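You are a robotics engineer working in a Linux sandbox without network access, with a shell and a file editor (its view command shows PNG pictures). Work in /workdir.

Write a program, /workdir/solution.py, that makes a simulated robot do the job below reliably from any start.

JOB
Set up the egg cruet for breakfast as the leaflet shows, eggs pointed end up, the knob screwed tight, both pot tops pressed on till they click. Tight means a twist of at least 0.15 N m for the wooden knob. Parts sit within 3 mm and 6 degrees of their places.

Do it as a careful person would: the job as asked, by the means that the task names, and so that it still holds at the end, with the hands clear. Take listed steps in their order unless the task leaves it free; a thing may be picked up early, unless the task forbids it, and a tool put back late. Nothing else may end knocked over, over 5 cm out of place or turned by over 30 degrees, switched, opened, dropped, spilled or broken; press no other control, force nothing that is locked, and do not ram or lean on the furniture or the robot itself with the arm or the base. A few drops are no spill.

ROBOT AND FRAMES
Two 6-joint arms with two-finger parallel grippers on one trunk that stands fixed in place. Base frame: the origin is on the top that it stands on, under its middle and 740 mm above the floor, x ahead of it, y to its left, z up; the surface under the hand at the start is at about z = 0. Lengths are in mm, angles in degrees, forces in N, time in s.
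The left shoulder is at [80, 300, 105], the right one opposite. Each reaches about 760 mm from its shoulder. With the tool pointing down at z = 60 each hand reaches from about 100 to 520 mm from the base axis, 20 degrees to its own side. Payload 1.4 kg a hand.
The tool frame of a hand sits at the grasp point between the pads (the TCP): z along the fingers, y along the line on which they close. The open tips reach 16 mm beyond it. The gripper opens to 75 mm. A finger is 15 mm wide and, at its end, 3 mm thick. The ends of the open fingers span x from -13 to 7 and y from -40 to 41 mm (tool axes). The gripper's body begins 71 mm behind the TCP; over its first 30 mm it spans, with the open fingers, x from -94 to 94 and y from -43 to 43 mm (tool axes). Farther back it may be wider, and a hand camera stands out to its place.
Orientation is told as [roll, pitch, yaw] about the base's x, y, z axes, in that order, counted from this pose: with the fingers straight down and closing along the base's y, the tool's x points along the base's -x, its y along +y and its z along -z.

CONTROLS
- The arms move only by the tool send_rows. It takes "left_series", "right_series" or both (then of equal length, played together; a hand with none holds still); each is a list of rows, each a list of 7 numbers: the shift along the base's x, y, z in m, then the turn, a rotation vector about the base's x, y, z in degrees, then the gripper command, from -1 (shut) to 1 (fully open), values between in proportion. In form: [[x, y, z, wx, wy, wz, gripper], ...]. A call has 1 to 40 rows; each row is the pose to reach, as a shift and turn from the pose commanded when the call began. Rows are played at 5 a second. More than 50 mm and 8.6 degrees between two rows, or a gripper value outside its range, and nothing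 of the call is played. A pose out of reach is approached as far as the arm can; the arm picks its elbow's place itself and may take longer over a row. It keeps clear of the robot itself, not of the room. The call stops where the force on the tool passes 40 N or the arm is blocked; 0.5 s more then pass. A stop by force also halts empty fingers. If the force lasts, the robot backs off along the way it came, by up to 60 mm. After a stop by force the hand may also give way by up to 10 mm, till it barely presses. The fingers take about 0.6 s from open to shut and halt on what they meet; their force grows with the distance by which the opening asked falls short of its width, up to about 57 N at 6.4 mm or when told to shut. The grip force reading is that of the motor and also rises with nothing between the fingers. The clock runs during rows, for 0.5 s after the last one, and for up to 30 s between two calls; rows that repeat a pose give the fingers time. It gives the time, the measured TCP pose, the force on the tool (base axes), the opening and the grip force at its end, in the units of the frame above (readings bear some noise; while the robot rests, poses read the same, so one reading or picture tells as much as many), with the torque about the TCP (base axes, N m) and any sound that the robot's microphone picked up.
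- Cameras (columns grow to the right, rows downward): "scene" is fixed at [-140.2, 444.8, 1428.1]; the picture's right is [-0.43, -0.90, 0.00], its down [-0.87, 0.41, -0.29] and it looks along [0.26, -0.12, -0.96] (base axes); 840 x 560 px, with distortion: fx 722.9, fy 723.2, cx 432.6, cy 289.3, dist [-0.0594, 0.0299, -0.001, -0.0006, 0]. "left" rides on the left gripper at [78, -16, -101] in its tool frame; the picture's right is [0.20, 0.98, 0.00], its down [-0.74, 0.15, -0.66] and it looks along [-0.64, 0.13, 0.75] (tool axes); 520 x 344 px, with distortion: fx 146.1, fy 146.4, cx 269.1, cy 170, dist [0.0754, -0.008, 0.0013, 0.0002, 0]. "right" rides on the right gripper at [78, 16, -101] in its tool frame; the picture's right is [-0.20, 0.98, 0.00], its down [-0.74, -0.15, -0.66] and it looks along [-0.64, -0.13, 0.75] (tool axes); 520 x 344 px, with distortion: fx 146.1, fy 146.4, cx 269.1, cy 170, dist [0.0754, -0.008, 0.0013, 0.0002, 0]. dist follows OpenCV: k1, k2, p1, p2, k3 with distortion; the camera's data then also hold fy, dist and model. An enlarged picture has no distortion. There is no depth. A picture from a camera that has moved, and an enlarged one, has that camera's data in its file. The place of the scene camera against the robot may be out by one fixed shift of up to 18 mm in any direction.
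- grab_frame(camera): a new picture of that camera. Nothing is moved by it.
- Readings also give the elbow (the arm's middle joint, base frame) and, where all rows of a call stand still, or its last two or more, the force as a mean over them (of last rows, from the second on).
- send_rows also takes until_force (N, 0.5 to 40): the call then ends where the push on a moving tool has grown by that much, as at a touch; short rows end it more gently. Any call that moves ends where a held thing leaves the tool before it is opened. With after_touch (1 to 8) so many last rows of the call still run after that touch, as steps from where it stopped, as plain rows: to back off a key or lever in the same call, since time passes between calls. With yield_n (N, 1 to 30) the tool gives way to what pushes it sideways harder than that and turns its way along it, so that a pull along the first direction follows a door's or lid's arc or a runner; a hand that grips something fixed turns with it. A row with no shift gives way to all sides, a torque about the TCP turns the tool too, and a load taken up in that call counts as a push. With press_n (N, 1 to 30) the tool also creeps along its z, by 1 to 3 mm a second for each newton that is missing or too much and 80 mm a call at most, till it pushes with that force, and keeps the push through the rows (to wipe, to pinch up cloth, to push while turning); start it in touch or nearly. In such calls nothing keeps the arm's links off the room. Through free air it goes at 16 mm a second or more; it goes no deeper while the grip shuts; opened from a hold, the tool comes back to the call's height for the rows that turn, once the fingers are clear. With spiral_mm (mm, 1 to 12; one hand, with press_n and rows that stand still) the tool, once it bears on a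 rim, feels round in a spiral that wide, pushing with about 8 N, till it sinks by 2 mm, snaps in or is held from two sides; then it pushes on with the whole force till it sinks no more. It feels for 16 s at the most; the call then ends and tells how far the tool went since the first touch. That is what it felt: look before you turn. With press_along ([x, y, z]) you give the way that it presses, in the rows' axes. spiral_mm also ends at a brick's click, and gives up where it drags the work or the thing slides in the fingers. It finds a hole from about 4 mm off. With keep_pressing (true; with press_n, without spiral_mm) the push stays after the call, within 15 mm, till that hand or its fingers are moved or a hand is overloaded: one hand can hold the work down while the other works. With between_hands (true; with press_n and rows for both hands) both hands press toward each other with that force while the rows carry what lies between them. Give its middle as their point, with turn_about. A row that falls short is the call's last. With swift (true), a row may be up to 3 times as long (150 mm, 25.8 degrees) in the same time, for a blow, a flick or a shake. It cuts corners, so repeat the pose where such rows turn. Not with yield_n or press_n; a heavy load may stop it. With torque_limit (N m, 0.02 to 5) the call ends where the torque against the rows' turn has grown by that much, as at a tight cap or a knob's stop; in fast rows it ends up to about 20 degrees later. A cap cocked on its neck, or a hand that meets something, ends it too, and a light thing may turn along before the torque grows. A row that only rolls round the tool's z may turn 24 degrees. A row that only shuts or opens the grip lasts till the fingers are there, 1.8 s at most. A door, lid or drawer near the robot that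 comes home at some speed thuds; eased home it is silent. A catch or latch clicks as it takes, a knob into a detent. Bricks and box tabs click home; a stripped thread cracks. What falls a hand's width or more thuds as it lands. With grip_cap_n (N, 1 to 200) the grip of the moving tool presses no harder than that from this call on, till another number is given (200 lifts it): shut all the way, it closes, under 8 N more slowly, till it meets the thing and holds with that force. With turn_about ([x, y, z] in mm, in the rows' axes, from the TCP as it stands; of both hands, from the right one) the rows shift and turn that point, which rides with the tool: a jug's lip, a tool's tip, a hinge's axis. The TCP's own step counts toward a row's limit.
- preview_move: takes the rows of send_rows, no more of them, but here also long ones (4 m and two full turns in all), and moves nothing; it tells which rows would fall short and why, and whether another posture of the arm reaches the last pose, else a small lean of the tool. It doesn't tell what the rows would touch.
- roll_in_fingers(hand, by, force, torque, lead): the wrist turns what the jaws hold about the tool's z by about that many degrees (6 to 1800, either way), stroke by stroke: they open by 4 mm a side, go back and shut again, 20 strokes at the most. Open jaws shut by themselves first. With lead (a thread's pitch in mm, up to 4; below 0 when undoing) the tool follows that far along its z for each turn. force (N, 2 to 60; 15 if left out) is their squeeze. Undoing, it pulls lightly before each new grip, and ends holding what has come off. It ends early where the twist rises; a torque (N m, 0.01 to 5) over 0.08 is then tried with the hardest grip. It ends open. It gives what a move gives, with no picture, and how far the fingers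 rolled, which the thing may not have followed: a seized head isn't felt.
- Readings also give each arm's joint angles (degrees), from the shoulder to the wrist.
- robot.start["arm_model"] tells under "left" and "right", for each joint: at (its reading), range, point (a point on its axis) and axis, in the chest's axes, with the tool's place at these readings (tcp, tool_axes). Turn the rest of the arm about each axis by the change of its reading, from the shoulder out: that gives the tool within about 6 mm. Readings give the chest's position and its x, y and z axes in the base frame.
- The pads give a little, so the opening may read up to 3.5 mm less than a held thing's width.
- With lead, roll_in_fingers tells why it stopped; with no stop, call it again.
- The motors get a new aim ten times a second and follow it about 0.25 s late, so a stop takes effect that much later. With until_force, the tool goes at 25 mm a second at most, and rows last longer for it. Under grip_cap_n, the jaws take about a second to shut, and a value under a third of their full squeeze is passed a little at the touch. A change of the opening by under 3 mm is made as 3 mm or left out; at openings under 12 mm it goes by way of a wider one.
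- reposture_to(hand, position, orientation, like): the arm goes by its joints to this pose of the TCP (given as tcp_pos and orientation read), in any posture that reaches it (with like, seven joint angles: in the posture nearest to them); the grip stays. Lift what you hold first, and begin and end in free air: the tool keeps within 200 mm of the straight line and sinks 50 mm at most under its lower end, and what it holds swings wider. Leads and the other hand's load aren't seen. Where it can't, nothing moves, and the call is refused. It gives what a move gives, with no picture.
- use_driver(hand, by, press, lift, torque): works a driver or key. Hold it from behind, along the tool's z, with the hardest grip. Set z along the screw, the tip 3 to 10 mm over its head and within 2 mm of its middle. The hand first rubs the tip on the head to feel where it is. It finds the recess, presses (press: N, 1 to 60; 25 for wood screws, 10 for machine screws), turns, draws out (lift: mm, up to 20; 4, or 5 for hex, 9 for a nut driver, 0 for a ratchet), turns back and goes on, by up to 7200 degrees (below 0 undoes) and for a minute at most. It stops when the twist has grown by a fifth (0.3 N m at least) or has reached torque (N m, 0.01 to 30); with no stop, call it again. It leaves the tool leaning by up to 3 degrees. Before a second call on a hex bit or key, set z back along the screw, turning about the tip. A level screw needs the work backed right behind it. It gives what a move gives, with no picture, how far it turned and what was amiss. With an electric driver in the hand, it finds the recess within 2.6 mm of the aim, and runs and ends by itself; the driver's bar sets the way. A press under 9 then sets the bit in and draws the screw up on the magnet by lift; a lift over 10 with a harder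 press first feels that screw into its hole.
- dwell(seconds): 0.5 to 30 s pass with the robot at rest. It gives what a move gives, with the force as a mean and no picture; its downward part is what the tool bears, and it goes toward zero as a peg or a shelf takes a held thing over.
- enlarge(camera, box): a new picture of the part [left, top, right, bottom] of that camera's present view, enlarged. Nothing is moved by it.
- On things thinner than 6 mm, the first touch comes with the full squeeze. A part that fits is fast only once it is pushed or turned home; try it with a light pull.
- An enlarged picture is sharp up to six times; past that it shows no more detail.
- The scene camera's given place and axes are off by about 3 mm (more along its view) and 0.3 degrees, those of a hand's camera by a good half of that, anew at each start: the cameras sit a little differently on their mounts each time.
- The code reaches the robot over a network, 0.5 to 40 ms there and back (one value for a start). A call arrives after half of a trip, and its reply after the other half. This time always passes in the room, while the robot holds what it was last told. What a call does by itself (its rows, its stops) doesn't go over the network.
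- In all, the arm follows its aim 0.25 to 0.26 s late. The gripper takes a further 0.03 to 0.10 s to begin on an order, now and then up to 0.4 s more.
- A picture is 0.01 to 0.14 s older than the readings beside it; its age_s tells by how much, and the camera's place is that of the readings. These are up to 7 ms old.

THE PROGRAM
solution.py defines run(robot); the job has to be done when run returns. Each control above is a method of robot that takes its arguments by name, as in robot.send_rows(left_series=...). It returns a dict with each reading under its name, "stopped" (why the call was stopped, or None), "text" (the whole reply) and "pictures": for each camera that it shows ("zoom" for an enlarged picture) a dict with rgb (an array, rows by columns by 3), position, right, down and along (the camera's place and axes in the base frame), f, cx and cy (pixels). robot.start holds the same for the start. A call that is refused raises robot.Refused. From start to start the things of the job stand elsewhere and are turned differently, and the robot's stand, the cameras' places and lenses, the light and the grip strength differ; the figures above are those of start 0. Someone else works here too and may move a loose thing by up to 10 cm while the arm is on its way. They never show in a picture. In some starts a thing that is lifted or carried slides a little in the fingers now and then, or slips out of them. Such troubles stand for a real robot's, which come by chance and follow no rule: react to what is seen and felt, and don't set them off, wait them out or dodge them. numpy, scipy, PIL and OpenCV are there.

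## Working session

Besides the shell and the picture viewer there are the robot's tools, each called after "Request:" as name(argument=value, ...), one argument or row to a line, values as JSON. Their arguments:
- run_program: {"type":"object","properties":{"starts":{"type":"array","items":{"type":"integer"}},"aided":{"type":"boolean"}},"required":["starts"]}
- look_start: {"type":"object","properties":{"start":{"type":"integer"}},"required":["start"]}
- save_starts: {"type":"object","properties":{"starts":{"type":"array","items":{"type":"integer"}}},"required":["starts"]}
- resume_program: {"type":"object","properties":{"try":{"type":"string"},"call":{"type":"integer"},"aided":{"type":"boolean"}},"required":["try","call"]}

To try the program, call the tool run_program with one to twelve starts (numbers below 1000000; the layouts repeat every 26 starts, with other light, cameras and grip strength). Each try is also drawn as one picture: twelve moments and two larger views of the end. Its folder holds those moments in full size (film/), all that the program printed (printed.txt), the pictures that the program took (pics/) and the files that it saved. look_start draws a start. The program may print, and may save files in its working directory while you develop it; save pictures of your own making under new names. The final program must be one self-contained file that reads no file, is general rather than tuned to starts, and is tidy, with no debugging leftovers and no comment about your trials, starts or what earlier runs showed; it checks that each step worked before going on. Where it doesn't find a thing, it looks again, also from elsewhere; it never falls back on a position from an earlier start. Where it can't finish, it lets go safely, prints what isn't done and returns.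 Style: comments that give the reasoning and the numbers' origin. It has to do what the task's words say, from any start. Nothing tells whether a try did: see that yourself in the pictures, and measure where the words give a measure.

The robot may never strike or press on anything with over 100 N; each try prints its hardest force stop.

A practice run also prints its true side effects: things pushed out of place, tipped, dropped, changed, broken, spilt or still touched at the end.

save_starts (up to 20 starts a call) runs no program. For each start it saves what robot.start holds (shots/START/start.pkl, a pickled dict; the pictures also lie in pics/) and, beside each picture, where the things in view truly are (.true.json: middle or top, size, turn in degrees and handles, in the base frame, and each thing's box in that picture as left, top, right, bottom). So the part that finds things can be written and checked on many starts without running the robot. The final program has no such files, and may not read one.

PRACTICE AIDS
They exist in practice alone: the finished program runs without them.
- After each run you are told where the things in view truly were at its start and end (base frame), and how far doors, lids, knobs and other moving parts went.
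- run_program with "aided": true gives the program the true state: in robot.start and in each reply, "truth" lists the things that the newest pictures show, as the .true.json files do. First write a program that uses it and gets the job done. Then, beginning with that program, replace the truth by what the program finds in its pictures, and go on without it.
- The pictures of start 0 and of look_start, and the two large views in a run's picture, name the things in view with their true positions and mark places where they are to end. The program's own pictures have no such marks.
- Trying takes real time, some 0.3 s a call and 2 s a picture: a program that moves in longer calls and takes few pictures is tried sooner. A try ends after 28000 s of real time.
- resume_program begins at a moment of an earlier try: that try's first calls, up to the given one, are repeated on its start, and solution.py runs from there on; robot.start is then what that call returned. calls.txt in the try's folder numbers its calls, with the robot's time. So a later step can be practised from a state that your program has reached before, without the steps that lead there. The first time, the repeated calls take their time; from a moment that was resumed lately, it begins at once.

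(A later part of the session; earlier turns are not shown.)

```bash
cd /workdir && cat src/f_bench.py
```

```text
# ---------------------------------------------------------------- what lies on the table

# In the order of searching: what is large or has a colour of its own comes first and explains edges away for the rest.
WANTED = {"base": 1, "tray": 2, "leaflet": 1, "block": 1, "cup": 4, "egg": 4, "gallery": 1, "column": 1, "pot": 2,
          "top": 2, "knob": 1, "spoon": 4}
# These are only in the way, and are not missed if they can't be made out.
SCENERY = ("nest", "leaflet")
# Two of a kind, and which of their colour figures is the greater for the second: brightness or yellowness.
PAIRS = {"pot": ("pepper", "salt", 0), "top": ("silver", "gold", 2)}
# By how many degrees a part may turn in the fingers between two looks, about the tool's axes. An egg's turn hardly shows.
LOOSENESS = {"egg": (0.1, 0.1, 0.0), "gallery": (0.7, 3.0, 2.0), "spoon": (3.0, 3.0, 3.0)}
# Pictures don't tell how these are turned about their own axis. A spoon seen from the front looks the same within
# 5 degrees; the hole that it came from tells better.
SPINLESS = ROUND + ("spoon",)


def resting_doubt(thing, mm, close=False):
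    """A thing that stands on something known can only be off along the table, and in its turn if that shows.

    Just how a fallen part lies can only be told from a `close` picture.
    """
    spin = min(130 / np.abs(thing.R @ size_of(thing.kind))[:2].max(), 3.0)
    if thing.fallen or thing.kind in LYING and tilt_of(thing.pose) > 3:
        return mm * np.array([1, 1, 0.6 * close, spin * close, spin * close, spin])
    return mm * np.array([1, 1, 0, 0, 0, spin * (thing.kind not in SPINLESS)])


def least_score(thing):
    """The share of its edges that a thing shows if it is where it should be. The block's long ones still fit when it has slid."""
    return 0.45 if thing.kind == "block" else 0.29


def gauge(arm, picture):
    """Finds how the held part sits in the fingers, unless the picture shows it just as before.

    A bright part mirrors what it nears, and edges behind it then pass for its own. So only the first three
    pictures of a grip count, and they count together, as the part stays while the background changes.
    """
    picture = copy.copy(picture)
    picture.camera = Thing("camera", arm.mount)
    part, hand = Thing(arm.held.kind, arm.in_hand), Thing("hand", solids=hand_solids(arm.width), margin=0.5)
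    doubt = np.eye(6)
    doubt[:3, 3:] = np.radians(np.cross(np.eye(3), part.p)).T
    doubt *= (1.0, 0.3, 1.0) + LOOSENESS.get(part.kind, (0.7, 3.0, 0.0))
    if part.kind == "spoon":
        doubt[:, 3:] = doubt[:, 3:] @ part.R * (1, 1, 0)
    part.doubt = doubt / 1000
    unmoved = fit([picture], [part], [hand], [part], (0.8,))
    part.doubt = doubt * (4 if unmoved < 0.3 else 1.5)
    hunt([picture], part, [hand])
    arm.held.score, arm.held.count = max(part.score, unmoved), part.count
    say("  held %.2f %.2f" % (unmoved, part.score), "SLID" * int(part.score > unmoved + 0.15 and len(arm.album) > 0), change(arm.in_hand, part.pose), arm.width)  #DEV
    if part.score > unmoved + 0.15 or not arm.album:
        arm.album, arm.in_hand = [], part.pose
    if len(arm.album) < 3:
        arm.album.append(picture)
        part.pose, part.doubt = arm.in_hand, doubt
        fit(arm.album, [part], [hand], [part], (3.0, 2.5, 1.5, 0.8))
        arm.in_hand = part.pose
    arm.held.pose = arm.tool @ arm.in_hand


def middle_of(kind, pose):
    return carry(pose, extent(kind)).mean(0)


def fit_anyhow(pictures, thing, screens):
    """Fits a fallen part, which may be propped up on anything, to pictures from several sides, starting every way round."""
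    kind, cameras = thing.kind, {p.camera: p.camera.pose for p in pictures}

    def attempt(pose, blur):
        for camera, was in cameras.items():
            camera.pose, camera.doubt = was, np.array([1.0, 1.0, 1.0, 0, 0, 0])
        thing.pose, thing.doubt = pose, np.array([8.0, 8.0, 8.0, 12, 12, 12])
        return fit(pictures, [thing], screens, [thing, *cameras], blur), thing.pose

    # The search has already told along which line a long part lies.
    headings, tilts = ([0], np.r_[-40:41:20, 140:221:20]) if size_of(kind)[2] > 60 else (np.r_[0:180:45], np.r_[0:360:30])
    axes = rot(np.outer(headings, Z)) @ unit(np.cross(Z, thing.R[:, 2] + 0.01 * X))
    turns = frame(R=rot(np.multiply.outer(tilts, axes))).reshape(-1, 1, 4, 4)
    middle, rolls = frame(middle_of(kind, thing.pose)), turn(Z, np.arange(0, 360, 45 if kind == "spoon" else 360))
    starts = (middle @ turns @ inv(middle) @ thing.pose @ rolls).reshape(-1, 4, 4)
    for blur, keep in (((16, 9), 12), ((6, 4, 2.5), 5), ((2.5, 1.5, 0.8), 1), ((1.5, 0.8), 1)):
        starts = [pose for _, pose in sorted((attempt(pose, blur) for pose in starts), key=lambda result: -result[0])[:keep]]


def levelled(kind, pose):
    """Little shows how a lying part has rolled, so one of its axes is kept level, for the jaws to close along."""
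    roll = wrap(np.degrees(np.arctan2(-pose[2, 1], -pose[2, 0])), 90.0 if kind == "spoon" else 360.0)
    return pose @ turn(Z, roll) if kind in SPINLESS and 30 < tilt_of(pose) < 150 else pose


def alike(find, known):
    """Whether a find is too near a known thing of its kind, or too like its counterpart in colour, to be another one."""
    kind = find.kind
    return (norm(middle_of(kind, find.pose) - middle_of(kind, known.pose)) < 0.8 * np.median(size_of(kind))
            or kind in PAIRS and abs(find.colour - known.colour)[PAIRS[kind][2]] < 0.25)


class Bench:
    """The arms and the things, kept up to date with the cameras."""

    def __init__(self, robot):
        self.robot = robot
        self.arms = [Arm(robot, hand) for hand in SIDE]
        self.stand, self.table = Thing("stand", margin=5.0), Thing("table")
        self.eye = Thing("camera", camera_pose(robot.start["pictures"]["scene"]))
        # The grippers are grey, and every camera sees one: a hand's sees its palm, the scene camera both backs.
        palm, back = grid(range(-60, 10, 5), range(-35, 36, 5), -66), grid(range(-60, -25, 4), range(-20, 21, 4), range(-200, -70, 10))
        greys = {arm.hand: carry(arm.tool, palm) for arm in self.arms}
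        greys["scene"] = np.concatenate([carry(arm.tool, back) for arm in self.arms])
        self.gains = {name: Picture(data, Thing("camera", camera_pose(data))).balance(greys[name])
                      for name, data in robot.start["pictures"].items()}
        self.parts = [Thing(kind, name=name) for kind, number in WANTED.items() for name in PAIRS.get(kind, [kind] * number)[:number]]
        for part in self.parts:
            part.known = False
        self.vacated, self.put_off, self.shunned, self.ring_shades = [], [], [], []
        self.busy, self.tight = (None, None), False

    @property
    def things(self):
        return [t for t in self.parts if t.root.known]

    @property
    def missing(self):
        return [t for t in self.parts if not t.known and t.kind not in SCENERY and t not in self.put_off]

    def all(self, kind):
        return [t for t in self.things if kind in (t.kind, t.name)]

    def one(self, kind):
        return next(t for t in self.parts if kind in (t.kind, t.name))

    def other(self, arm):
        return self.arms[arm is self.arms[0]]

    def perch(self, thing):
        """A seat just where the thing is now."""
        host, depth = (thing.seat.host, thing.seat.depth) if thing.seat else (self.table, 0.0)
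        return Seat(host, inv(host.pose) @ thing.pose, depth)

    def holes(self):
        """The block's holes, for a spoon with its hollow toward the robot."""
        return [Seat(self.one("block"), frame((0, y, 76.0 - COLLAR)), COLLAR) for y in (-75, -25, 25, 75)]

    def steps(self):
        """The leaflet, picture by picture: a part's name and its seats."""
        base, white = self.one("base"), RING_X * np.sign(np.median(self.ring_shades or [1.0]))
        yield "column", [Seat(base, shift(Z, PLATE), ROD_TOP - PLATE)]
        yield "cup", [Seat(base, frame(p), 13.0) for p in grid((PEG_XY, -PEG_XY), (PEG_XY, -PEG_XY), PLATE)]
        yield "salt", [Seat(base, frame((white, 0, PLATE)), 9.2)]
        yield "pepper", [Seat(base, frame((-white, 0, PLATE)), 9.2)]
        yield "silver", [Seat(self.one("salt"), shift(Z, 46.0), 8.0)]
        yield "gold", [Seat(self.one("pepper"), shift(Z, 46.0), 8.0)]
        yield "egg", [Seat(cup, shift(Z, 25.5), 19.5) for cup in self.parts if cup.kind == "cup"]
        yield "gallery", [Seat(base, shift(Z, 96.0), ROD_TOP - 96.0)]
        yield "knob", [Seat(base, shift(Z, KNOB_HOME), ROD_TOP - KNOB_HOME)]
        yield "spoon", [Seat(self.one("gallery"), turn(Z, 90.0 * k) @ frame((-SLOT_X, 0, 6.0 - COLLAR)), COLLAR) for k in range(4)]

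    def racks(self, part):
        """The empty seats in which a part that can't stand by itself may wait."""
        if part.kind == "spoon":
            seats = dict(self.steps())["spoon"] + self.holes()
            seats = [Seat(s.host, s.local @ turn(Z, way), s.depth) for s in seats for way in (0.0, 180.0)]
        else:
            seats = [Seat(nest, np.eye(4), 12.0) for nest in self.all("nest") if part.kind == "egg"]
        return [s for s in seats if self.vacant(s, part)]

    def vacant(self, seat, part):
        return all(t is part or norm(middle_of(t.kind, t.pose) - middle_of(t.kind, seat.pose)) > 20 for t in self.all(part.kind))

    def floor(self, points):
        """The points set down on the table, a tray or the base's plate."""
        points = points * (1, 1, 0)
        for thing in self.all("tray") + self.all("base"):
            inside = (np.abs(thing.local(points)) < extent(thing.kind)[1])[..., :2].all(-1)
            points = points + inside[..., None] * Z * (PLATE if thing.kind == "base" else TRAY_FLOOR)
        return points

    def lose(self, thing):
        say("LOST", thing.name, thing.p, thing.score, thing.count)  #DEV
        self.vacated.append((thing.kind, thing.pose))
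        if thing.kind == "tray" or thing.root.kind == "nest":
            # Nests are part of their tray and too faint to be found, but for the eggs in them.
            self.parts = [t for t in self.parts if t.kind != "nest" or any(egg.root is t for egg in self.all("egg") if egg is not thing)]
        thing.known, thing.seat, thing.parent = False, None, None
        self.put_off = [t for t in self.put_off if t is not thing]

    def picture(self, name, camera, box=None):
        if box is None:
            return Picture(self.robot.grab_frame(camera=name)["pictures"][name], camera, self.gains[name])
        return Picture(self.robot.enlarge(camera=name, box=box)["pictures"]["zoom"], camera, self.gains[name])

    def remoteness(self, points):
        """How far points are outside the likely zone: around trays and base, and around where a missing thing last was."""
        zones = [(t.p, 350) for t in self.all("tray") + self.all("base")]
        zones += [(np.array([330, y, 0]), 350) for y in (-330, 0, 330) if len(zones) < 3]
        zones += [(t.p, 150) for t in self.missing if t.p.any()]
        return np.maximum(np.min([norm((points - centre)[..., :2], axis=-1) - radius for centre, radius in zones], axis=0), 0)

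    def scan(self, name, whole, cells, screens, thorough):
        """Searches table cells for the missing things: large ones in a camera's whole picture, the rest in enlarged tiles."""
        around = TABLE[(cKDTree(cells).query(TABLE)[0] < 120) & whole.holds(whole.project(TABLE))]
        for kind in LARGE:
            self.recognise(kind, name, whole, [(whole, around)], screens, thorough)
        if name == "scene" or self.missing:
            cells = cells[thorough | (self.remoteness(cells) == 0)]
            tiles = [(self.picture(name, whole.camera, box), some) for box, some in tiles_over(whole, cells)]
            if name == "scene":
                self.align_eye([whole] + [tile for tile, _ in tiles], screens)
            for kind in [k for k in WANTED if k not in LARGE]:
                self.recognise(kind, name, whole, tiles, screens, thorough)

    def candidates(self, part, tilts, tiles, screens):
        """Where the tiles seem to show the part, with all that sits in it; the most convincing first."""
        kind, size = part.kind, size_of(part.kind).max()
        riders = [t for t in self.parts if t.seat and t.root is part]
        solids = part.solids + [s.carried(inv(part.pose) @ t.pose) for t in riders for s in t.solids]
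        # What has gone astray may also sit in a seat.
        seats = [s for s in dict(self.steps()).get(part.name, []) if self.vacant(s, part)] + self.racks(part)
        astray = any(k == kind for k, _ in self.vacated)
        seats = [s for s in seats if s.host.root.known and astray]
        hits, tried = [], []
        for picture, cells in tiles:
            # The leaflet stands behind the base; elsewhere, walls and doors look much like it.
            cells = self.floor(cells[(kind != "leaflet") | (norm(cells - self.one("base").p - 200 * X, axis=1) < 160)])
            hits += [(*hit, None, picture) for tilt in tilts for hit in search(picture, kind, solids, tilt, cells)]
            shown = [s for s in seats if picture.holds(picture.project(s.pose[:3, 3]), 30)]
            hits += [(1.0, s.pose, s, picture) for s in shown]
            if kind == "egg" and shown:
                # A cup or nest holds an egg at any tilt.
                cells = np.array([s.pose[:3, 3] for s in shown])
                hits += [(*hit, None, picture) for tilt in (45, 90) for hit in search(picture, kind, solids, tilt, cells)]
        for score, pose, seat, picture in sorted(hits, key=lambda hit: -hit[0]):
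            if score < 0.15 or len(tried) > WANTED[kind] * len(tilts) + len(seats) + 8:
                break
            thing = Thing(kind, pose, solids=solids)
            body = thing.skin(max(4.0, size // 20))
            body = thing.world(0.7 * body + 0.3 * body.mean(0))
            if any(norm(change(t.pose, pose) / np.repeat((size, 250), 3)) < 0.25 for t in tried):
                continue
            seen = picture.shows(body + 3 * Z, screens)
            raised = body + (12 if part.fallen else 3) * Z
            taken = not seat and kind != "tray" and any((t.distance(raised) < -0.5).mean() > 0.06 for t in self.things)
            if seen.mean() < 0.3 or taken:
                continue
            thing.seat, thing.colour = seat, np.median(picture.colours(body[seen]), axis=0)
            if riders or suits(kind, thing.colour):
                thing.fallen = not seat and bool(part.fallen or astray and kind in LYING and tilt_of(pose) > 3)
                thing.doubt = resting_doubt(thing, 1.0 if seat else 4.0, thing.fallen) + (0, 0, 6.0 * (kind in LARGE), 0, 0, 0)
                self.rate(thing, picture, screens, (2.0, 1.2, 0.8))
                tried.append(thing)
        return sorted(tried, key=lambda t: -t.score)

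    def rate(self, thing, picture, screens, blur):
        """Fits a find and scores it, about 1 for a true one. Edges that are hidden or belong to a known thing prove nothing."""
        fit([picture], [thing], screens, [thing], blur)
        edges, explained = Edges(picture, [thing], screens), cKDTree(Edges(picture, self.things + [self.stand], [], 2.0).pixels)
        new = (explained.query(edges.pixels)[0] > 2.0).sum() / max(len(Edges(picture, [thing], []).owner), 20)
        thing.score = (thing.score + edges.weakest_support()) * min(1.0, new / 0.6) if new else 0.0

    def recognise(self, kind, name, whole, tiles, screens, thorough):
        """Searches for the missing things of one kind. A `thorough` search takes less for granted and accepts more."""
        wanted = [t for t in self.parts if t.kind == kind and not t.known]
        astray = [pose for k, pose in self.vacated if k == kind]
        if not wanted or (kind == "leaflet" and not self.all("base")):
            return
        # Only the knob is laid out on its side, and spoons stand in their block; what has gone astray may lie anyhow.
        tilts = {"leaflet": (30,), "spoon": (), "knob": (0, 90)}.get(kind, (0,))
        tilts = sorted({*tilts, *LYING.get(kind, ()) * bool(thorough or astray)})
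        screens, close_ups = screens + self.things, []
        found = self.candidates(max(wanted, key=lambda t: t.fallen), tilts, tiles, screens)
        found = [t for t in found if t.score > (0.45 if t.fallen else 0.55)][:len(wanted) * len(tilts) + 3]
        first = {t: t.score for t in found}  #DEV
        for thing in found:
            if kind not in LARGE:
                # Only a closer picture tells a standing part from a lying one, or from a chance pattern.
                points = thing.world(thing.skin(4.0))
                close = next((p for p in close_ups if p.holds(p.project(points), 20).all()), None)
                close_ups.append(close or self.picture(name, whole.camera, close_box(whole, points)))
                thing.doubt = resting_doubt(thing, 2.0, True) + np.array([0, 0, 1.5, 4, 4, 0]) * bool(astray and not thing.seat)
                self.rate(thing, close_ups[-1], screens, (4.0, 2.5, 1.5, 0.8))
            thing.score -= self.remoteness(thing.p) / 1000 + 0.05 * (kind in LYING and tilt_of(thing.pose) > 30)
            if kind == "tray" and self.all("base"):
                # The trays flank the base; the grain of a wooden table can look like one farther off.
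                thing.score -= max(norm(thing.p - self.one("base").p) - 400, 0) / 1000
            thing.score -= 0.15 * sum(norm(change(pose, thing.pose) * (1, 1, 1, 0.3, 0.3, 0.3)) < 12 for pose in astray)
        found.sort(key=lambda t: -t.score)
        if found:  #DEV
            say("cand", kind, *[f'{first[t]:.2f}>{t.score:.2f}@{t.p[0]:.0f},{t.p[1]:.0f}/{tilt_of(t.pose):.0f}' for t in found])  #DEV
            self.robot.cands(kind, found, len(wanted))  #DEV
        for thing in found:
            # A fallen part is examined afterwards, so a weaker find will do.
            enough = (0.62 if thorough else 0.75) - 0.12 * thing.fallen
            if wanted and thing.score > enough and not any(alike(thing, t) for t in self.all(kind)):
                self.adopt(wanted.pop(0), thing)
        if kind in PAIRS and not wanted and not any(t.seat for t in self.all(kind)):
            *names, telling = PAIRS[kind]
            for thing, label in zip(sorted(self.all(kind), key=lambda t: t.colour[telling]), names):
                thing.name = label

    def adopt(self, part, found):
        """Takes a find for a missing part. What sits in the part has moved with it."""
        upright, pose = tilt_of(found.pose) < 5, levelled(part.kind, found.pose)
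        if upright:
            pose = frame(middle_of(part.kind, pose) - middle_of(part.kind, np.eye(4))) @ turn(Z, yaw_of(pose))
        if not (found.seat or found.fallen):
            lowest = carry(pose, np.concatenate([s.start for s in part.solids]))[:, 2].min()
            pose = shift(Z, self.floor(middle_of(part.kind, pose))[2] - lowest * (part.kind in LYING) - pose[2, 3] * (part.kind in LARGE)) @ pose
        if part.kind == "tray":
            for thing in [t for t in self.things if found.distance(t.p + 2 * Z) < 0 and t.root.p[2] < 1]:
                thing.pose, thing.root.doubt = shift(Z, TRAY_FLOOR) @ thing.pose, resting_doubt(thing.root, 2.5)
        if part.kind in ("base", "block") and part.R[:, 0] @ pose[:3, 0] < 0:
            pose = pose @ turn(Z, 180.0)
        move = pose @ inv(part.pose)
        for rider in [t for t in self.parts if t.root is part]:
            rider.pose = move @ rider.pose
        part.known, part.seat, part.colour, part.fallen = True, found.seat, found.colour, found.fallen
        part.doubt = resting_doubt(part, 2.5)
        if part.kind == "egg" and tilt_of(pose) < 60 and not (part.seat or part.fallen):
            nest = Thing("nest", frame(self.floor(part.world(20 * Z))), (2.5, 2.5, 0, 0, 0, 0))
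            self.parts = [t for t in self.parts if t.kind != "nest" or norm(t.p - nest.p) > 30] + [nest]
            part.seat, part.doubt = Seat(nest, inv(nest.pose) @ pose, 12.0), part.doubt * (not upright)
        if part.kind == "block" and not any(k == "spoon" for k, _ in self.vacated):
            for spoon, hole in zip([t for t in self.missing if t.kind == "spoon"], self.holes()):
                spoon.known, spoon.seat, spoon.pose, spoon.doubt = True, hole, hole.pose, resting_doubt(spoon, 1.0)

    def align_eye(self, pictures, screens):
        """Fits the scene camera to the known things.

        At first it sets the frame itself, but its given height may be 18 mm off; how large the things look tells by how much.
        Later the hands know better, and it shows what has been moved meanwhile.
        """
        loose = [t for t in self.things if not t.seat and all(arm.held is not t for arm in self.arms)]
        if loose and self.arms[0].sightings:
            self.eye.doubt = np.array([10.0, 10.0, 10.0, 0.4, 0.4, 0.4])
            fit(pictures, loose, screens + self.things, [self.eye], (10, 7, 5, 3, 2))
            say("recheck", *[f'{t.name}{t.score:.2f}' for t in loose])  #DEV
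            for thing in loose:
                if thing.count > 30 and thing.score < 0.2 and thing.kind not in SCENERY:
                    self.lose(thing)
        elif loose and not self.eye.doubt.any():
            self.eye.doubt = np.array([0, 0, 10.0, 0.2, 0.2, 0])
            for thing in self.things:
                thing.doubt, thing.parent = resting_doubt(thing, 10.0), thing.seat and thing.root
            fit(pictures, loose, screens + self.things, [self.eye] + loose, (5, 3, 2, 1.2, 0.8))
            for thing in self.things:
                thing.doubt = resting_doubt(thing, 1.5)
            say("eye", self.eye.p - self.robot.start["pictures"]["scene"]["position"], np.array([t.score for t in loose]))  #DEV

    def find_fingers(self, arm):
        """The camera sits some millimetres off its given place; the open fingers show by how much."""
        camera = Thing("camera", arm.mount, (2.5, 2.5, 2.5, 0, 0, 0))
        whole = Picture(self.robot.start["pictures"][arm.hand], camera)
        close = self.picture(arm.hand, camera, box_around(whole, grid((-10, 8), (-50, 50), (20, -15)), 90))
        roots = Thing("hand", solids=[box(40, 70, -40, -22, at=(-30, 0, 0))])
        if fit([close], fingertips(arm.width), [roots], [camera], (8, 6, 4, 3, 2, 1, 0.7)) > 0.55:
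            arm.mount = camera.pose
            return True
        return False

    def look(self, arm, *details):
        """Fits the camera's pose, the things in view and the held one to a new picture, and notes what has gone.

        Each of the details, a set of points, gets an enlarged picture too. Returns the pictures and what hides things.
        """
        self.robot.state(self, "look", arm.hand, details)  #DEV
        camera, held = arm.camera(), arm.held
        wide = self.picture(arm.hand, camera)
        hand = Thing("hand", solids=hand_solids(arm.width), margin=0.5)
        screens = [hand, self.stand, self.other(arm).body(self.other(arm).q)] + [held] * bool(held)
        things = [t for t in self.things if t not in (held, self.other(arm).held)]
        for thing in things + screens:
            thing.parent = camera if thing in (held, hand) else thing.seat and thing.root
        expected = camera.pose

        def attempt(swivel, blur=(3.0, 2.0, 1.0)):
            camera.pose = frame(arm.tool[:3, 3], rot(swivel)) @ frame(-arm.tool[:3, 3]) @ expected
            hand.pose = camera.pose @ inv(arm.mount)
            if held:
                held.pose = hand.pose @ arm.in_hand
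            return fit([wide], things, screens, [camera], blur) if blur else 0.0

        attempt(np.zeros(3), ())
        bare, novice = not things or len(Edges(wide, things, screens).owner) < 100, len(arm.sightings) < 3
        if not bare and (novice or attempt(np.zeros(3)) < 0.45):
            attempt(np.zeros(3), ())
            swivels = [np.zeros(3)] + swivel_search(wide, things, screens, arm.tool[:3, 3], 8.0 if novice else 2.0)
            if attempt(max(swivels, key=attempt)) < 0.25 and novice:
                raise Lost(f"the {arm.hand} camera does not show what it should")
        pictures = [wide] + [self.picture(arm.hand, camera, box_around(wide, points, 120)) for points in details]
        score = 0  #DEV
        if things:
            fit(pictures, things, screens, [camera] + things, (3.0, 2.0, 1.2, 0.8) if details else (2.0, 1.2, 0.8))
            score = sum(t.score * t.count for t in things) / max(sum(t.count for t in things), 1)  #DEV
            arm.learn(camera)
        for thing in things:
            # Halved certainty, since the things' errors are not independent; and never quite certain.
            thing.doubt = np.minimum(thing.doubt, np.maximum(2 * np.sqrt(np.diag(thing.covariance)), resting_doubt(thing, 0.5)))
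            if thing.kind == "base" and thing.count > 100:
                # But the base becomes the fixed point, or camera and things would creep off together, look by look.
                thing.doubt[:2] *= 0.7
        say("look", arm.hand, "%.2f" % score, "BARE" * bare, "cam", change(expected @ inv(arm.mount), arm.tool), *[f'{t.name}{t.score:.2f}/{t.count:.0f}' for t in things if t.count > 12 and t.score < 0.35])  #DEV
        if held:
            held.count = 0
            if wide.shows(held.world(held.skin(4.0)), things).mean() > 0.8:
                gauge(arm, pictures[-1])
        self.robot.fitted(pictures, things + [held] * bool(held), screens)  #DEV
        self.compare_rings(wide, screens + things)
        for thing in sorted(things, key=lambda t: t.seat is not None):
            if thing.root.known and thing.count > 12 and thing.score < least_score(thing) and norm(thing.p - camera.p) < 380:
                self.second_look(arm.hand, wide, thing, screens + self.things)
            thing.pose = levelled(thing.kind, thing.pose)
        return pictures, screens

    def second_look(self, name, wide, thing, screens):
        """A thing's edges were not where they should be: is it only a little off, too hidden to tell, or gone?"""
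        points = thing.world(thing.skin(6.0))
        if thing.kind in SCENERY or wide.shows(points, [s for s in screens if s.root is not thing]).mean() < 0.3:
            return
        pictures = [wide, self.picture(name, wide.camera, box_around(wide, points, 130))]
        placed = thing.seat and thing.root.kind in LARGE
        double = Thing(thing.kind, thing.pose, resting_doubt(thing, 0.7 if placed else 4.0))
        hunt(pictures, double, [s for s in screens if s is not thing])
        thing.score = double.score
        say("  second look", thing.name, double.score, double.count, change(thing.pose, double.pose))  #DEV
        if double.count > 30 and double.score < (0.18 if placed else least_score(thing)):
            self.lose(thing)
        elif not placed:
            move = double.pose @ inv(thing.pose)
            for rider in [t for t in self.things if t.root is thing.root]:
                rider.pose = move @ rider.pose

    def compare_rings(self, picture, screens):
        """Notes how much lighter the ring on the base's +x side looks than the other; shine misleads a single picture."""
        base = self.one("base")
        rings = [base.world(skin(solid, 3.0)) + 0.6 * Z for solid in SHAPES["base"][3:5]]
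        seen = [picture.shows(ring, [s for s in screens if s is not base]) for ring in rings]
        if base.known and min(s.mean() for s in seen) > 0.4 and not any(pot.seat for pot in self.all("pot")):
            self.ring_shades.append(np.subtract(*[np.median(picture.colours(r[s])[:, 0]) for r, s in zip(rings, seen)]))
```

```bash
cd /workdir && cat src/b_shapes.py | sed -n 95,255p; cat dev/pic.py
```

```text
class Thing:
    """Solids with a pose. `doubt` is how far that may be off: x, y, z in mm, then the turns in degrees."""

    def __init__(self, kind, pose=np.eye(4), doubt=(0.0,) * 6, solids=None, margin=-0.3, name=None):
        self.kind, self.name, self.pose = kind, name or kind, pose
        self.doubt, self.margin = np.array(doubt, float), margin
        self.solids = solids or SHAPES.get(kind)
        self.parent = self.seat = None
        self.score, self.count, self.colour, self.known, self.fallen = 0.0, 0, np.zeros(3), True, False

    @property
    def p(self):
        return self.pose[:3, 3]

    @property
    def R(self):
        return self.pose[:3, :3]

    @property
    def root(self):
        """The lowest thing of the stack that this one sits in."""
        return self.seat.host.root if self.seat else self

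    def local(self, points):
        return (points - self.p) @ self.R

    def world(self, points):
        return np.asarray(points, float) @ self.R.T + self.p

    def hides(self, points, eye):
        points, eye = self.local(points), self.local(eye)
        return np.any([blocked(s, points, eye, self.margin) for s in self.solids], axis=0)

    def distance(self, points):
        points = self.local(points)
        return np.min([s.distance(points) for s in self.solids], axis=0)

    def skin(self, spacing):
        return np.concatenate([skin(s, spacing) for s in self.solids])


class Seat:
    """A place for a part, fixed to a host; the last `depth` mm of the way into it are guided."""

    def __init__(self, host, local, depth=0.0):
        self.host, self.local, self.depth = host, local, depth

    def __eq__(self, other):
        return other is not None and self.host is other.host and np.allclose(self.local, other.local)

    @property
    def pose(self):
        return self.host.pose @ self.local


@functools.lru_cache(maxsize=200)
def skin(solid, spacing):
    """Points on a solid's surface, about `spacing` apart."""
    fine = min(spacing, max(1.5, (solid.high - solid.low).min() / 12))
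    points = grid(*[np.linspace(a, b, int((b - a) / fine) + 2) for a, b in zip(solid.low, solid.high)])
    depth = -np.concatenate([solid.distance(some) for some in np.array_split(points, 8)])
    points = points[(depth > -0.5) & (depth < fine)]
    return points[np.unique(np.round(points / spacing), axis=0, return_index=True)[1]] if spacing > fine else points


def egg_outline():
    s = np.sin(np.radians(np.linspace(-90, 90, 37)))
    return np.c_[20.68 * np.sqrt(1 - s * s) * (1 - 0.11 * s), 27.5 * (1 + s)]


# All sizes were measured in enlarged pictures of the parts. Each part's frame is under its middle, z up.
PLATE, RING_X, PEG_XY, ROD_TOP, SLOT_X, COLLAR, TRAY_FLOOR = 14.0, 98.0, 48.0, 125.0, 36.0, 72.0, 4.0
KNOB_HOME = 113.0  # over the table: plate 14, column 82, gallery 17
SHAPES = {
    "base": [Solid([(0, 8), (45.5, 8), (45.5, 14.3), (44, 15.3), (42.5, 14.3), (42.5, PLATE), (0, PLATE)], (79, 34), crease=80),
             box(3.75, 3.75, PLATE, 111.4),
             Solid([(0, 111.4), (2.85, 111.4), (2.85, ROD_TOP - 1), (1.85, ROD_TOP), (0, ROD_TOP)], crease=80)]
    + [Solid([(16.5, PLATE), (19.7, PLATE), (19.7, 23.2), (16.5, 23.2)], at=(x, 0, 0)) for x in (RING_X, -RING_X)]
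    + [Solid([(0, PLATE), (3.5, PLATE), (3.5, 25.8), (2.3, 27), (0, 27)], at=p) for p in PEG_XY * grid((1, -1), (1, -1), 0)],
    "tray": [Solid([(0, 0), (10.6, 0), (12.4, 9.2), (10.9, 10.4), (9.4, 9.2), (8.4, 5.5), (6.4, TRAY_FLOOR), (0, TRAY_FLOOR)],
                   (137.7, 117.7), crease=89)],
    "column": [Solid([(5.8, 0), (15, 0), (15, 3), (8.8, 8.3), (8.8, 37.7), (12.1, 40.5), (8.8, 48), (8.8, 75.9), (11, 82), (5.8, 82)],
                     crease=20)],
    "cup": [Solid([(0, 0), (16.8, 0), (16.8, 3.1), (7.65, 9), (7.65, 19.5), (16.1, 26.7), (22.2, 33), (23.9, 41), (24.25, 45),
                   (21.3, 45), (19, 34), (11, 27), (0, 27)], crease=70)],
    "egg": [Solid(egg_outline())],
    "nest": [Solid([(13.7, 0), (16.2, 0), (22.5, 11.7), (19.4, 11.7)])],
    "pot": [Solid([(0, 0), (15, 0), (16, 1), (16, 45), (15, 46), (12, 46), (12, 52.8), (10.8, 54), (0, 54)], crease=60)],
    "top": [Solid([(0, 0), (16, 0), (16, 12.7), (14.5, 15.85), (9, 19.4), (0, 20)], crease=70)],
    "knob": [Solid([(0, 0), (8.9, 0), (8.9, 13.7), (12.85, 16.1), (12.85, 26.8), (12.5, 27.8), (3.4, 35.2), (0, 35.2)], crease=85)],
    "gallery": [box(42.5, 9, 0, 6), box(9, 42.5, 0, 6), Solid([(4.1, 0), (10.55, 0), (10.55, 17), (4.1, 17)], mitred=True)]
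    + [Solid([(2.67, 5.95), (2.68, 5.95), (2.67, 6)], (0, 2.33), True, SLOT_X * R[:, 0], R, 179)
       for R in rot(np.outer(range(0, 360, 90), Z))],
    "block": [box(10.9, 94.8, 0, 75.8)],
    "spoon": [Solid([(0, 0), (10.6, 0), (10.6, 1.2), (8, 3.8), (4, 5.5), (0, 6)], at=(-2.75, 0, 89.7),
                    axes=np.array([[0, 0, 1], [1, 0, 0], [0, 1.49, 0]]), crease=70),
              box(1.6, 7.4, COLLAR, COLLAR + 3.5),
              Solid([(0, 0), (1.7, 0), (3.2, 4.5), (3.2, COLLAR), (0, COLLAR)], mitred=True, axes=np.diag([0.41, 1, 1]))]
    # The handle's tip is small but must find the slot, so it is listed thrice more to weigh in the fit.
    + [Solid([(0, 0), (1.7, 0), (3.2, 4.5), (0, 12)], mitred=True, axes=np.diag([0.41, 1, 1]), crease=179)] * 3,
    "leaflet": [box(1.5, 210.4, 0, 302.5)],
    "stand": [Solid([(0, 0), (55, 0), (55, 45), (42, 45), (42, 90), (0, 90)]), box(55, 70, 470, 690, at=(-110, 0, 0)),
              Solid([(0, 0), (22, 0), (22, 430), (0, 430)], at=(0, 0, 70), axes=rot(-19 * Y))]
    + [box(35, 100, 0, 3, at=(60, y, 0)) for y in (300, -300)]
    + [Solid([(0, 0), (38, 0), (38, 70), (50, 70), (50, 145), (0, 145)], at=(60, y, 0)) for y in (300, -300)],
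}

# A finger's sections along the tool's z: z, then x from and to, then y from and to, counted out from the pad.
FINGER = np.array([(16, -5, 4, 0, 3), (-8, -19, 8, 0, 6.5), (-24, -36, 9.5, 0.8, 11), (-40, -55, 11, 1.5, 18), (-62, -95, 12, 3, 27)])
PALM = [Hull(grid((-95, 14), (-44, 44), (-62, -100))), Hull(grid((-78, -10), (-34, 34), (-100, -200)))]
LENS = Hull(grid((68, 98), (-32, 32), (-90, -125)))


def fingertips(width):
    """The last 40 mm of both fingers as they look in a picture, in the tool's frame."""
    return [Thing("finger", frame((1.21, side * (width / 2 + 1.33), 14.46)),
                  solids=[Solid([(0, -39.5), (4.47, -39.5), (1.39, 0), (0, 0)], (-0.612, 0), True,
                                axes=np.array([[6.88, 0, 0.542], [0, 1, -0.1085 * side], [0, 0, 1]]), crease=179)])
            for side in (1, -1)]


def hand_solids(width):
    return PALM + [Hull([(x, side * (width / 2 + y), row[0]) for row in pair for x in row[1:3] for y in row[3:]])
                   for side in (1, -1) for pair in zip(FINGER, FINGER[1:])]


@functools.lru_cache(maxsize=None)
def hand_points(width):
    """Points on the hand, close together near the tips, for finding what it would touch."""
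    points = []
    for z in (16, 11, 5, -2, -10, -18, -27, -36, -45, -54, -62):
        x0, x1, y0, y1 = (np.interp(-z, -FINGER[:, 0], column) for column in FINGER.T[1:])
        sides = np.outer((1, -1), (width / 2 + y0, width / 2 + y1)).ravel()
        points.append(grid(np.linspace(x0, x1, int((x1 - x0) / 12) + 2), sides, z))
    return np.concatenate(points + [skin(PALM[0], 20.0), skin(PALM[1], 30.0), skin(LENS, 18.0), LENS.points, PALM[0].points])


class Relief:
    """The height of everything on the table. The hand always comes from above, so that is all it must know."""

    CELL, CORNER, SIZE = 2.0, np.array([-500.0, -1000.0]), (700, 1000)

    def __init__(self, things):
        self.maps = {0: np.zeros(self.SIZE, np.float32)}
        for thing in things:
            points = thing.world(thing.skin(1.5))
            np.maximum.at(self.maps[0], self.cells(points), points[:, 2].astype(np.float32))

    def cells(self, points):
        cell = np.clip(((points[..., :2] - self.CORNER) / self.CELL + 0.5).astype(int), 0, np.array(self.SIZE) - 1)
        return cell[..., 0], cell[..., 1]

    def gap(self, points, margin):
        """How high each point is over the highest thing within `margin` of it."""
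        if margin not in self.maps:
            disc = cv2.getStructuringElement(cv2.MORPH_ELLIPSE, (2 * int(margin / self.CELL) + 1,) * 2)
            self.maps[margin] = cv2.dilate(self.maps[0], disc)
        return points[..., 2] - self.maps[margin][self.cells(points)]


# pic.py cols scale RUN call call ... RUN call ...: raw pictures by call number
exec(open('/workdir/dev/load.py').read())
cols,sc=int(sys.argv[1]),float(sys.argv[2]);I=[]
for a in sys.argv[3:]:
    if '_' in a: run=a;P=load(a)[1];continue
    n=max(k for k in P if isinstance(k,int) and k<=int(a));im=cv2.resize(((P[n]['rgb'][:,:,::-1]/255)**.75*255).astype(np.uint8),(int(520*sc),int(344*sc)),interpolation=cv2.INTER_AREA);cv2.putText(im,f'{run} {n}',(4,16),0,.5,(0,255,255));I.append(im)
while len(I)%cols: I.append(I[0]*0)
cv2.imwrite('/workdir/dev/v/a.png',np.vstack([np.hstack(I[k:k+cols]) for k in range(0,len(I),cols)]))
```

```bash
cd /workdir && export OMP_NUM_THREADS=1; rm -f dev/v/a.png; python dev/pic.py 2 1.4 43_261 819 820 125 126; cat src/e_scene.py | sed -n 1,45p
```

```text
# ---------------------------------------------------------------- searching pictures

LARGE = ("base", "tray", "leaflet", "block")
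ROUND = ("column", "cup", "egg", "nest", "pot", "top", "knob")
# The tilts at which a part comes to rest when it is not standing, worked out from its outline.
LYING = {"column": (93,), "cup": (80, 180), "egg": (92,), "pot": (90,), "top": (90, 180), "knob": (90, 180),
         "spoon": (90, -90, 85, -85), "gallery": (180,)}
# Wide bounds on `Picture.colours`, lower and upper, for the things that may look so. Bare metal mirrors the trays.
PALETTE = {
    ("tray",): ((-1.5, 0.05, -0.05), (0.4, 0.6, 0.4)),
    ("block",): ((-1.5, 0.08, 0.16), (0.5, 0.7, 1.0)),
    ("leaflet",): ((-0.3, -0.08, -0.12), (1.5, 0.2, 0.2)),
    ("egg",): ((-0.9, 0.15, 0.12), (0.9, 0.8, 0.8)),
    ("cup",): ((-1.6, -3.0, -0.25), (0.5, -0.1, 0.2)),
    ("knob",): ((-3.0, 0.03, -0.15), (-0.35, 0.6, 0.4)),
    ("top", "silver"): ((-0.85, -0.14, -0.18), (1.5, 0.27, 0.4)),
    ("top", "gold"): ((-1.1, -0.05, 0.35), (1.5, 0.5, 3.0)),
    ("column", "spoon"): ((-1.6, -0.2, -0.2), (1.5, 0.45, 0.5)),
    ("base", "gallery", "pot"): ((-3.0, -0.12, -0.2), (1.5, 0.27, 0.27)),
}
CELL = 24.0
TABLE = grid(np.arange(-24, 560, CELL), np.arange(-816, 817, CELL), 0)


def suits(kind, colours):
    return np.any([((colours > low) & (colours < high)).all(-1) for kinds, (low, high) in PALETTE.items() if kind in kinds], axis=0)


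def box_around(picture, points, least):
    """The part of a picture that holds the points: of the picture's shape, and at least `least` pixels wide."""
    pixels = np.clip(picture.project(points), 0, picture.size)
    size = picture.size * min(1.0, max(least / picture.size[0], *(1.15 * np.ptp(pixels, axis=0) / picture.size)))
    corner = np.clip((pixels.min(0) + pixels.max(0) - size) / 2, 0, picture.size - size)
    return np.r_[corner, corner + size].astype(int).tolist()


def close_box(picture, points):
    """A box around the points that gives up to 3.5 pixels a mm; enlarging is sharp up to six times."""
    scale = picture.f[0] / picture.camera.local(points)[:, 2].mean()
    return box_around(picture, points, picture.size[0] * max(scale / 3.5, 1 / 6))


def tiles_over(picture, cells):
    """Boxes to enlarge, with the table cells that each shows whole, at about 1.2 pixels a mm."""
    if not len(cells):
```

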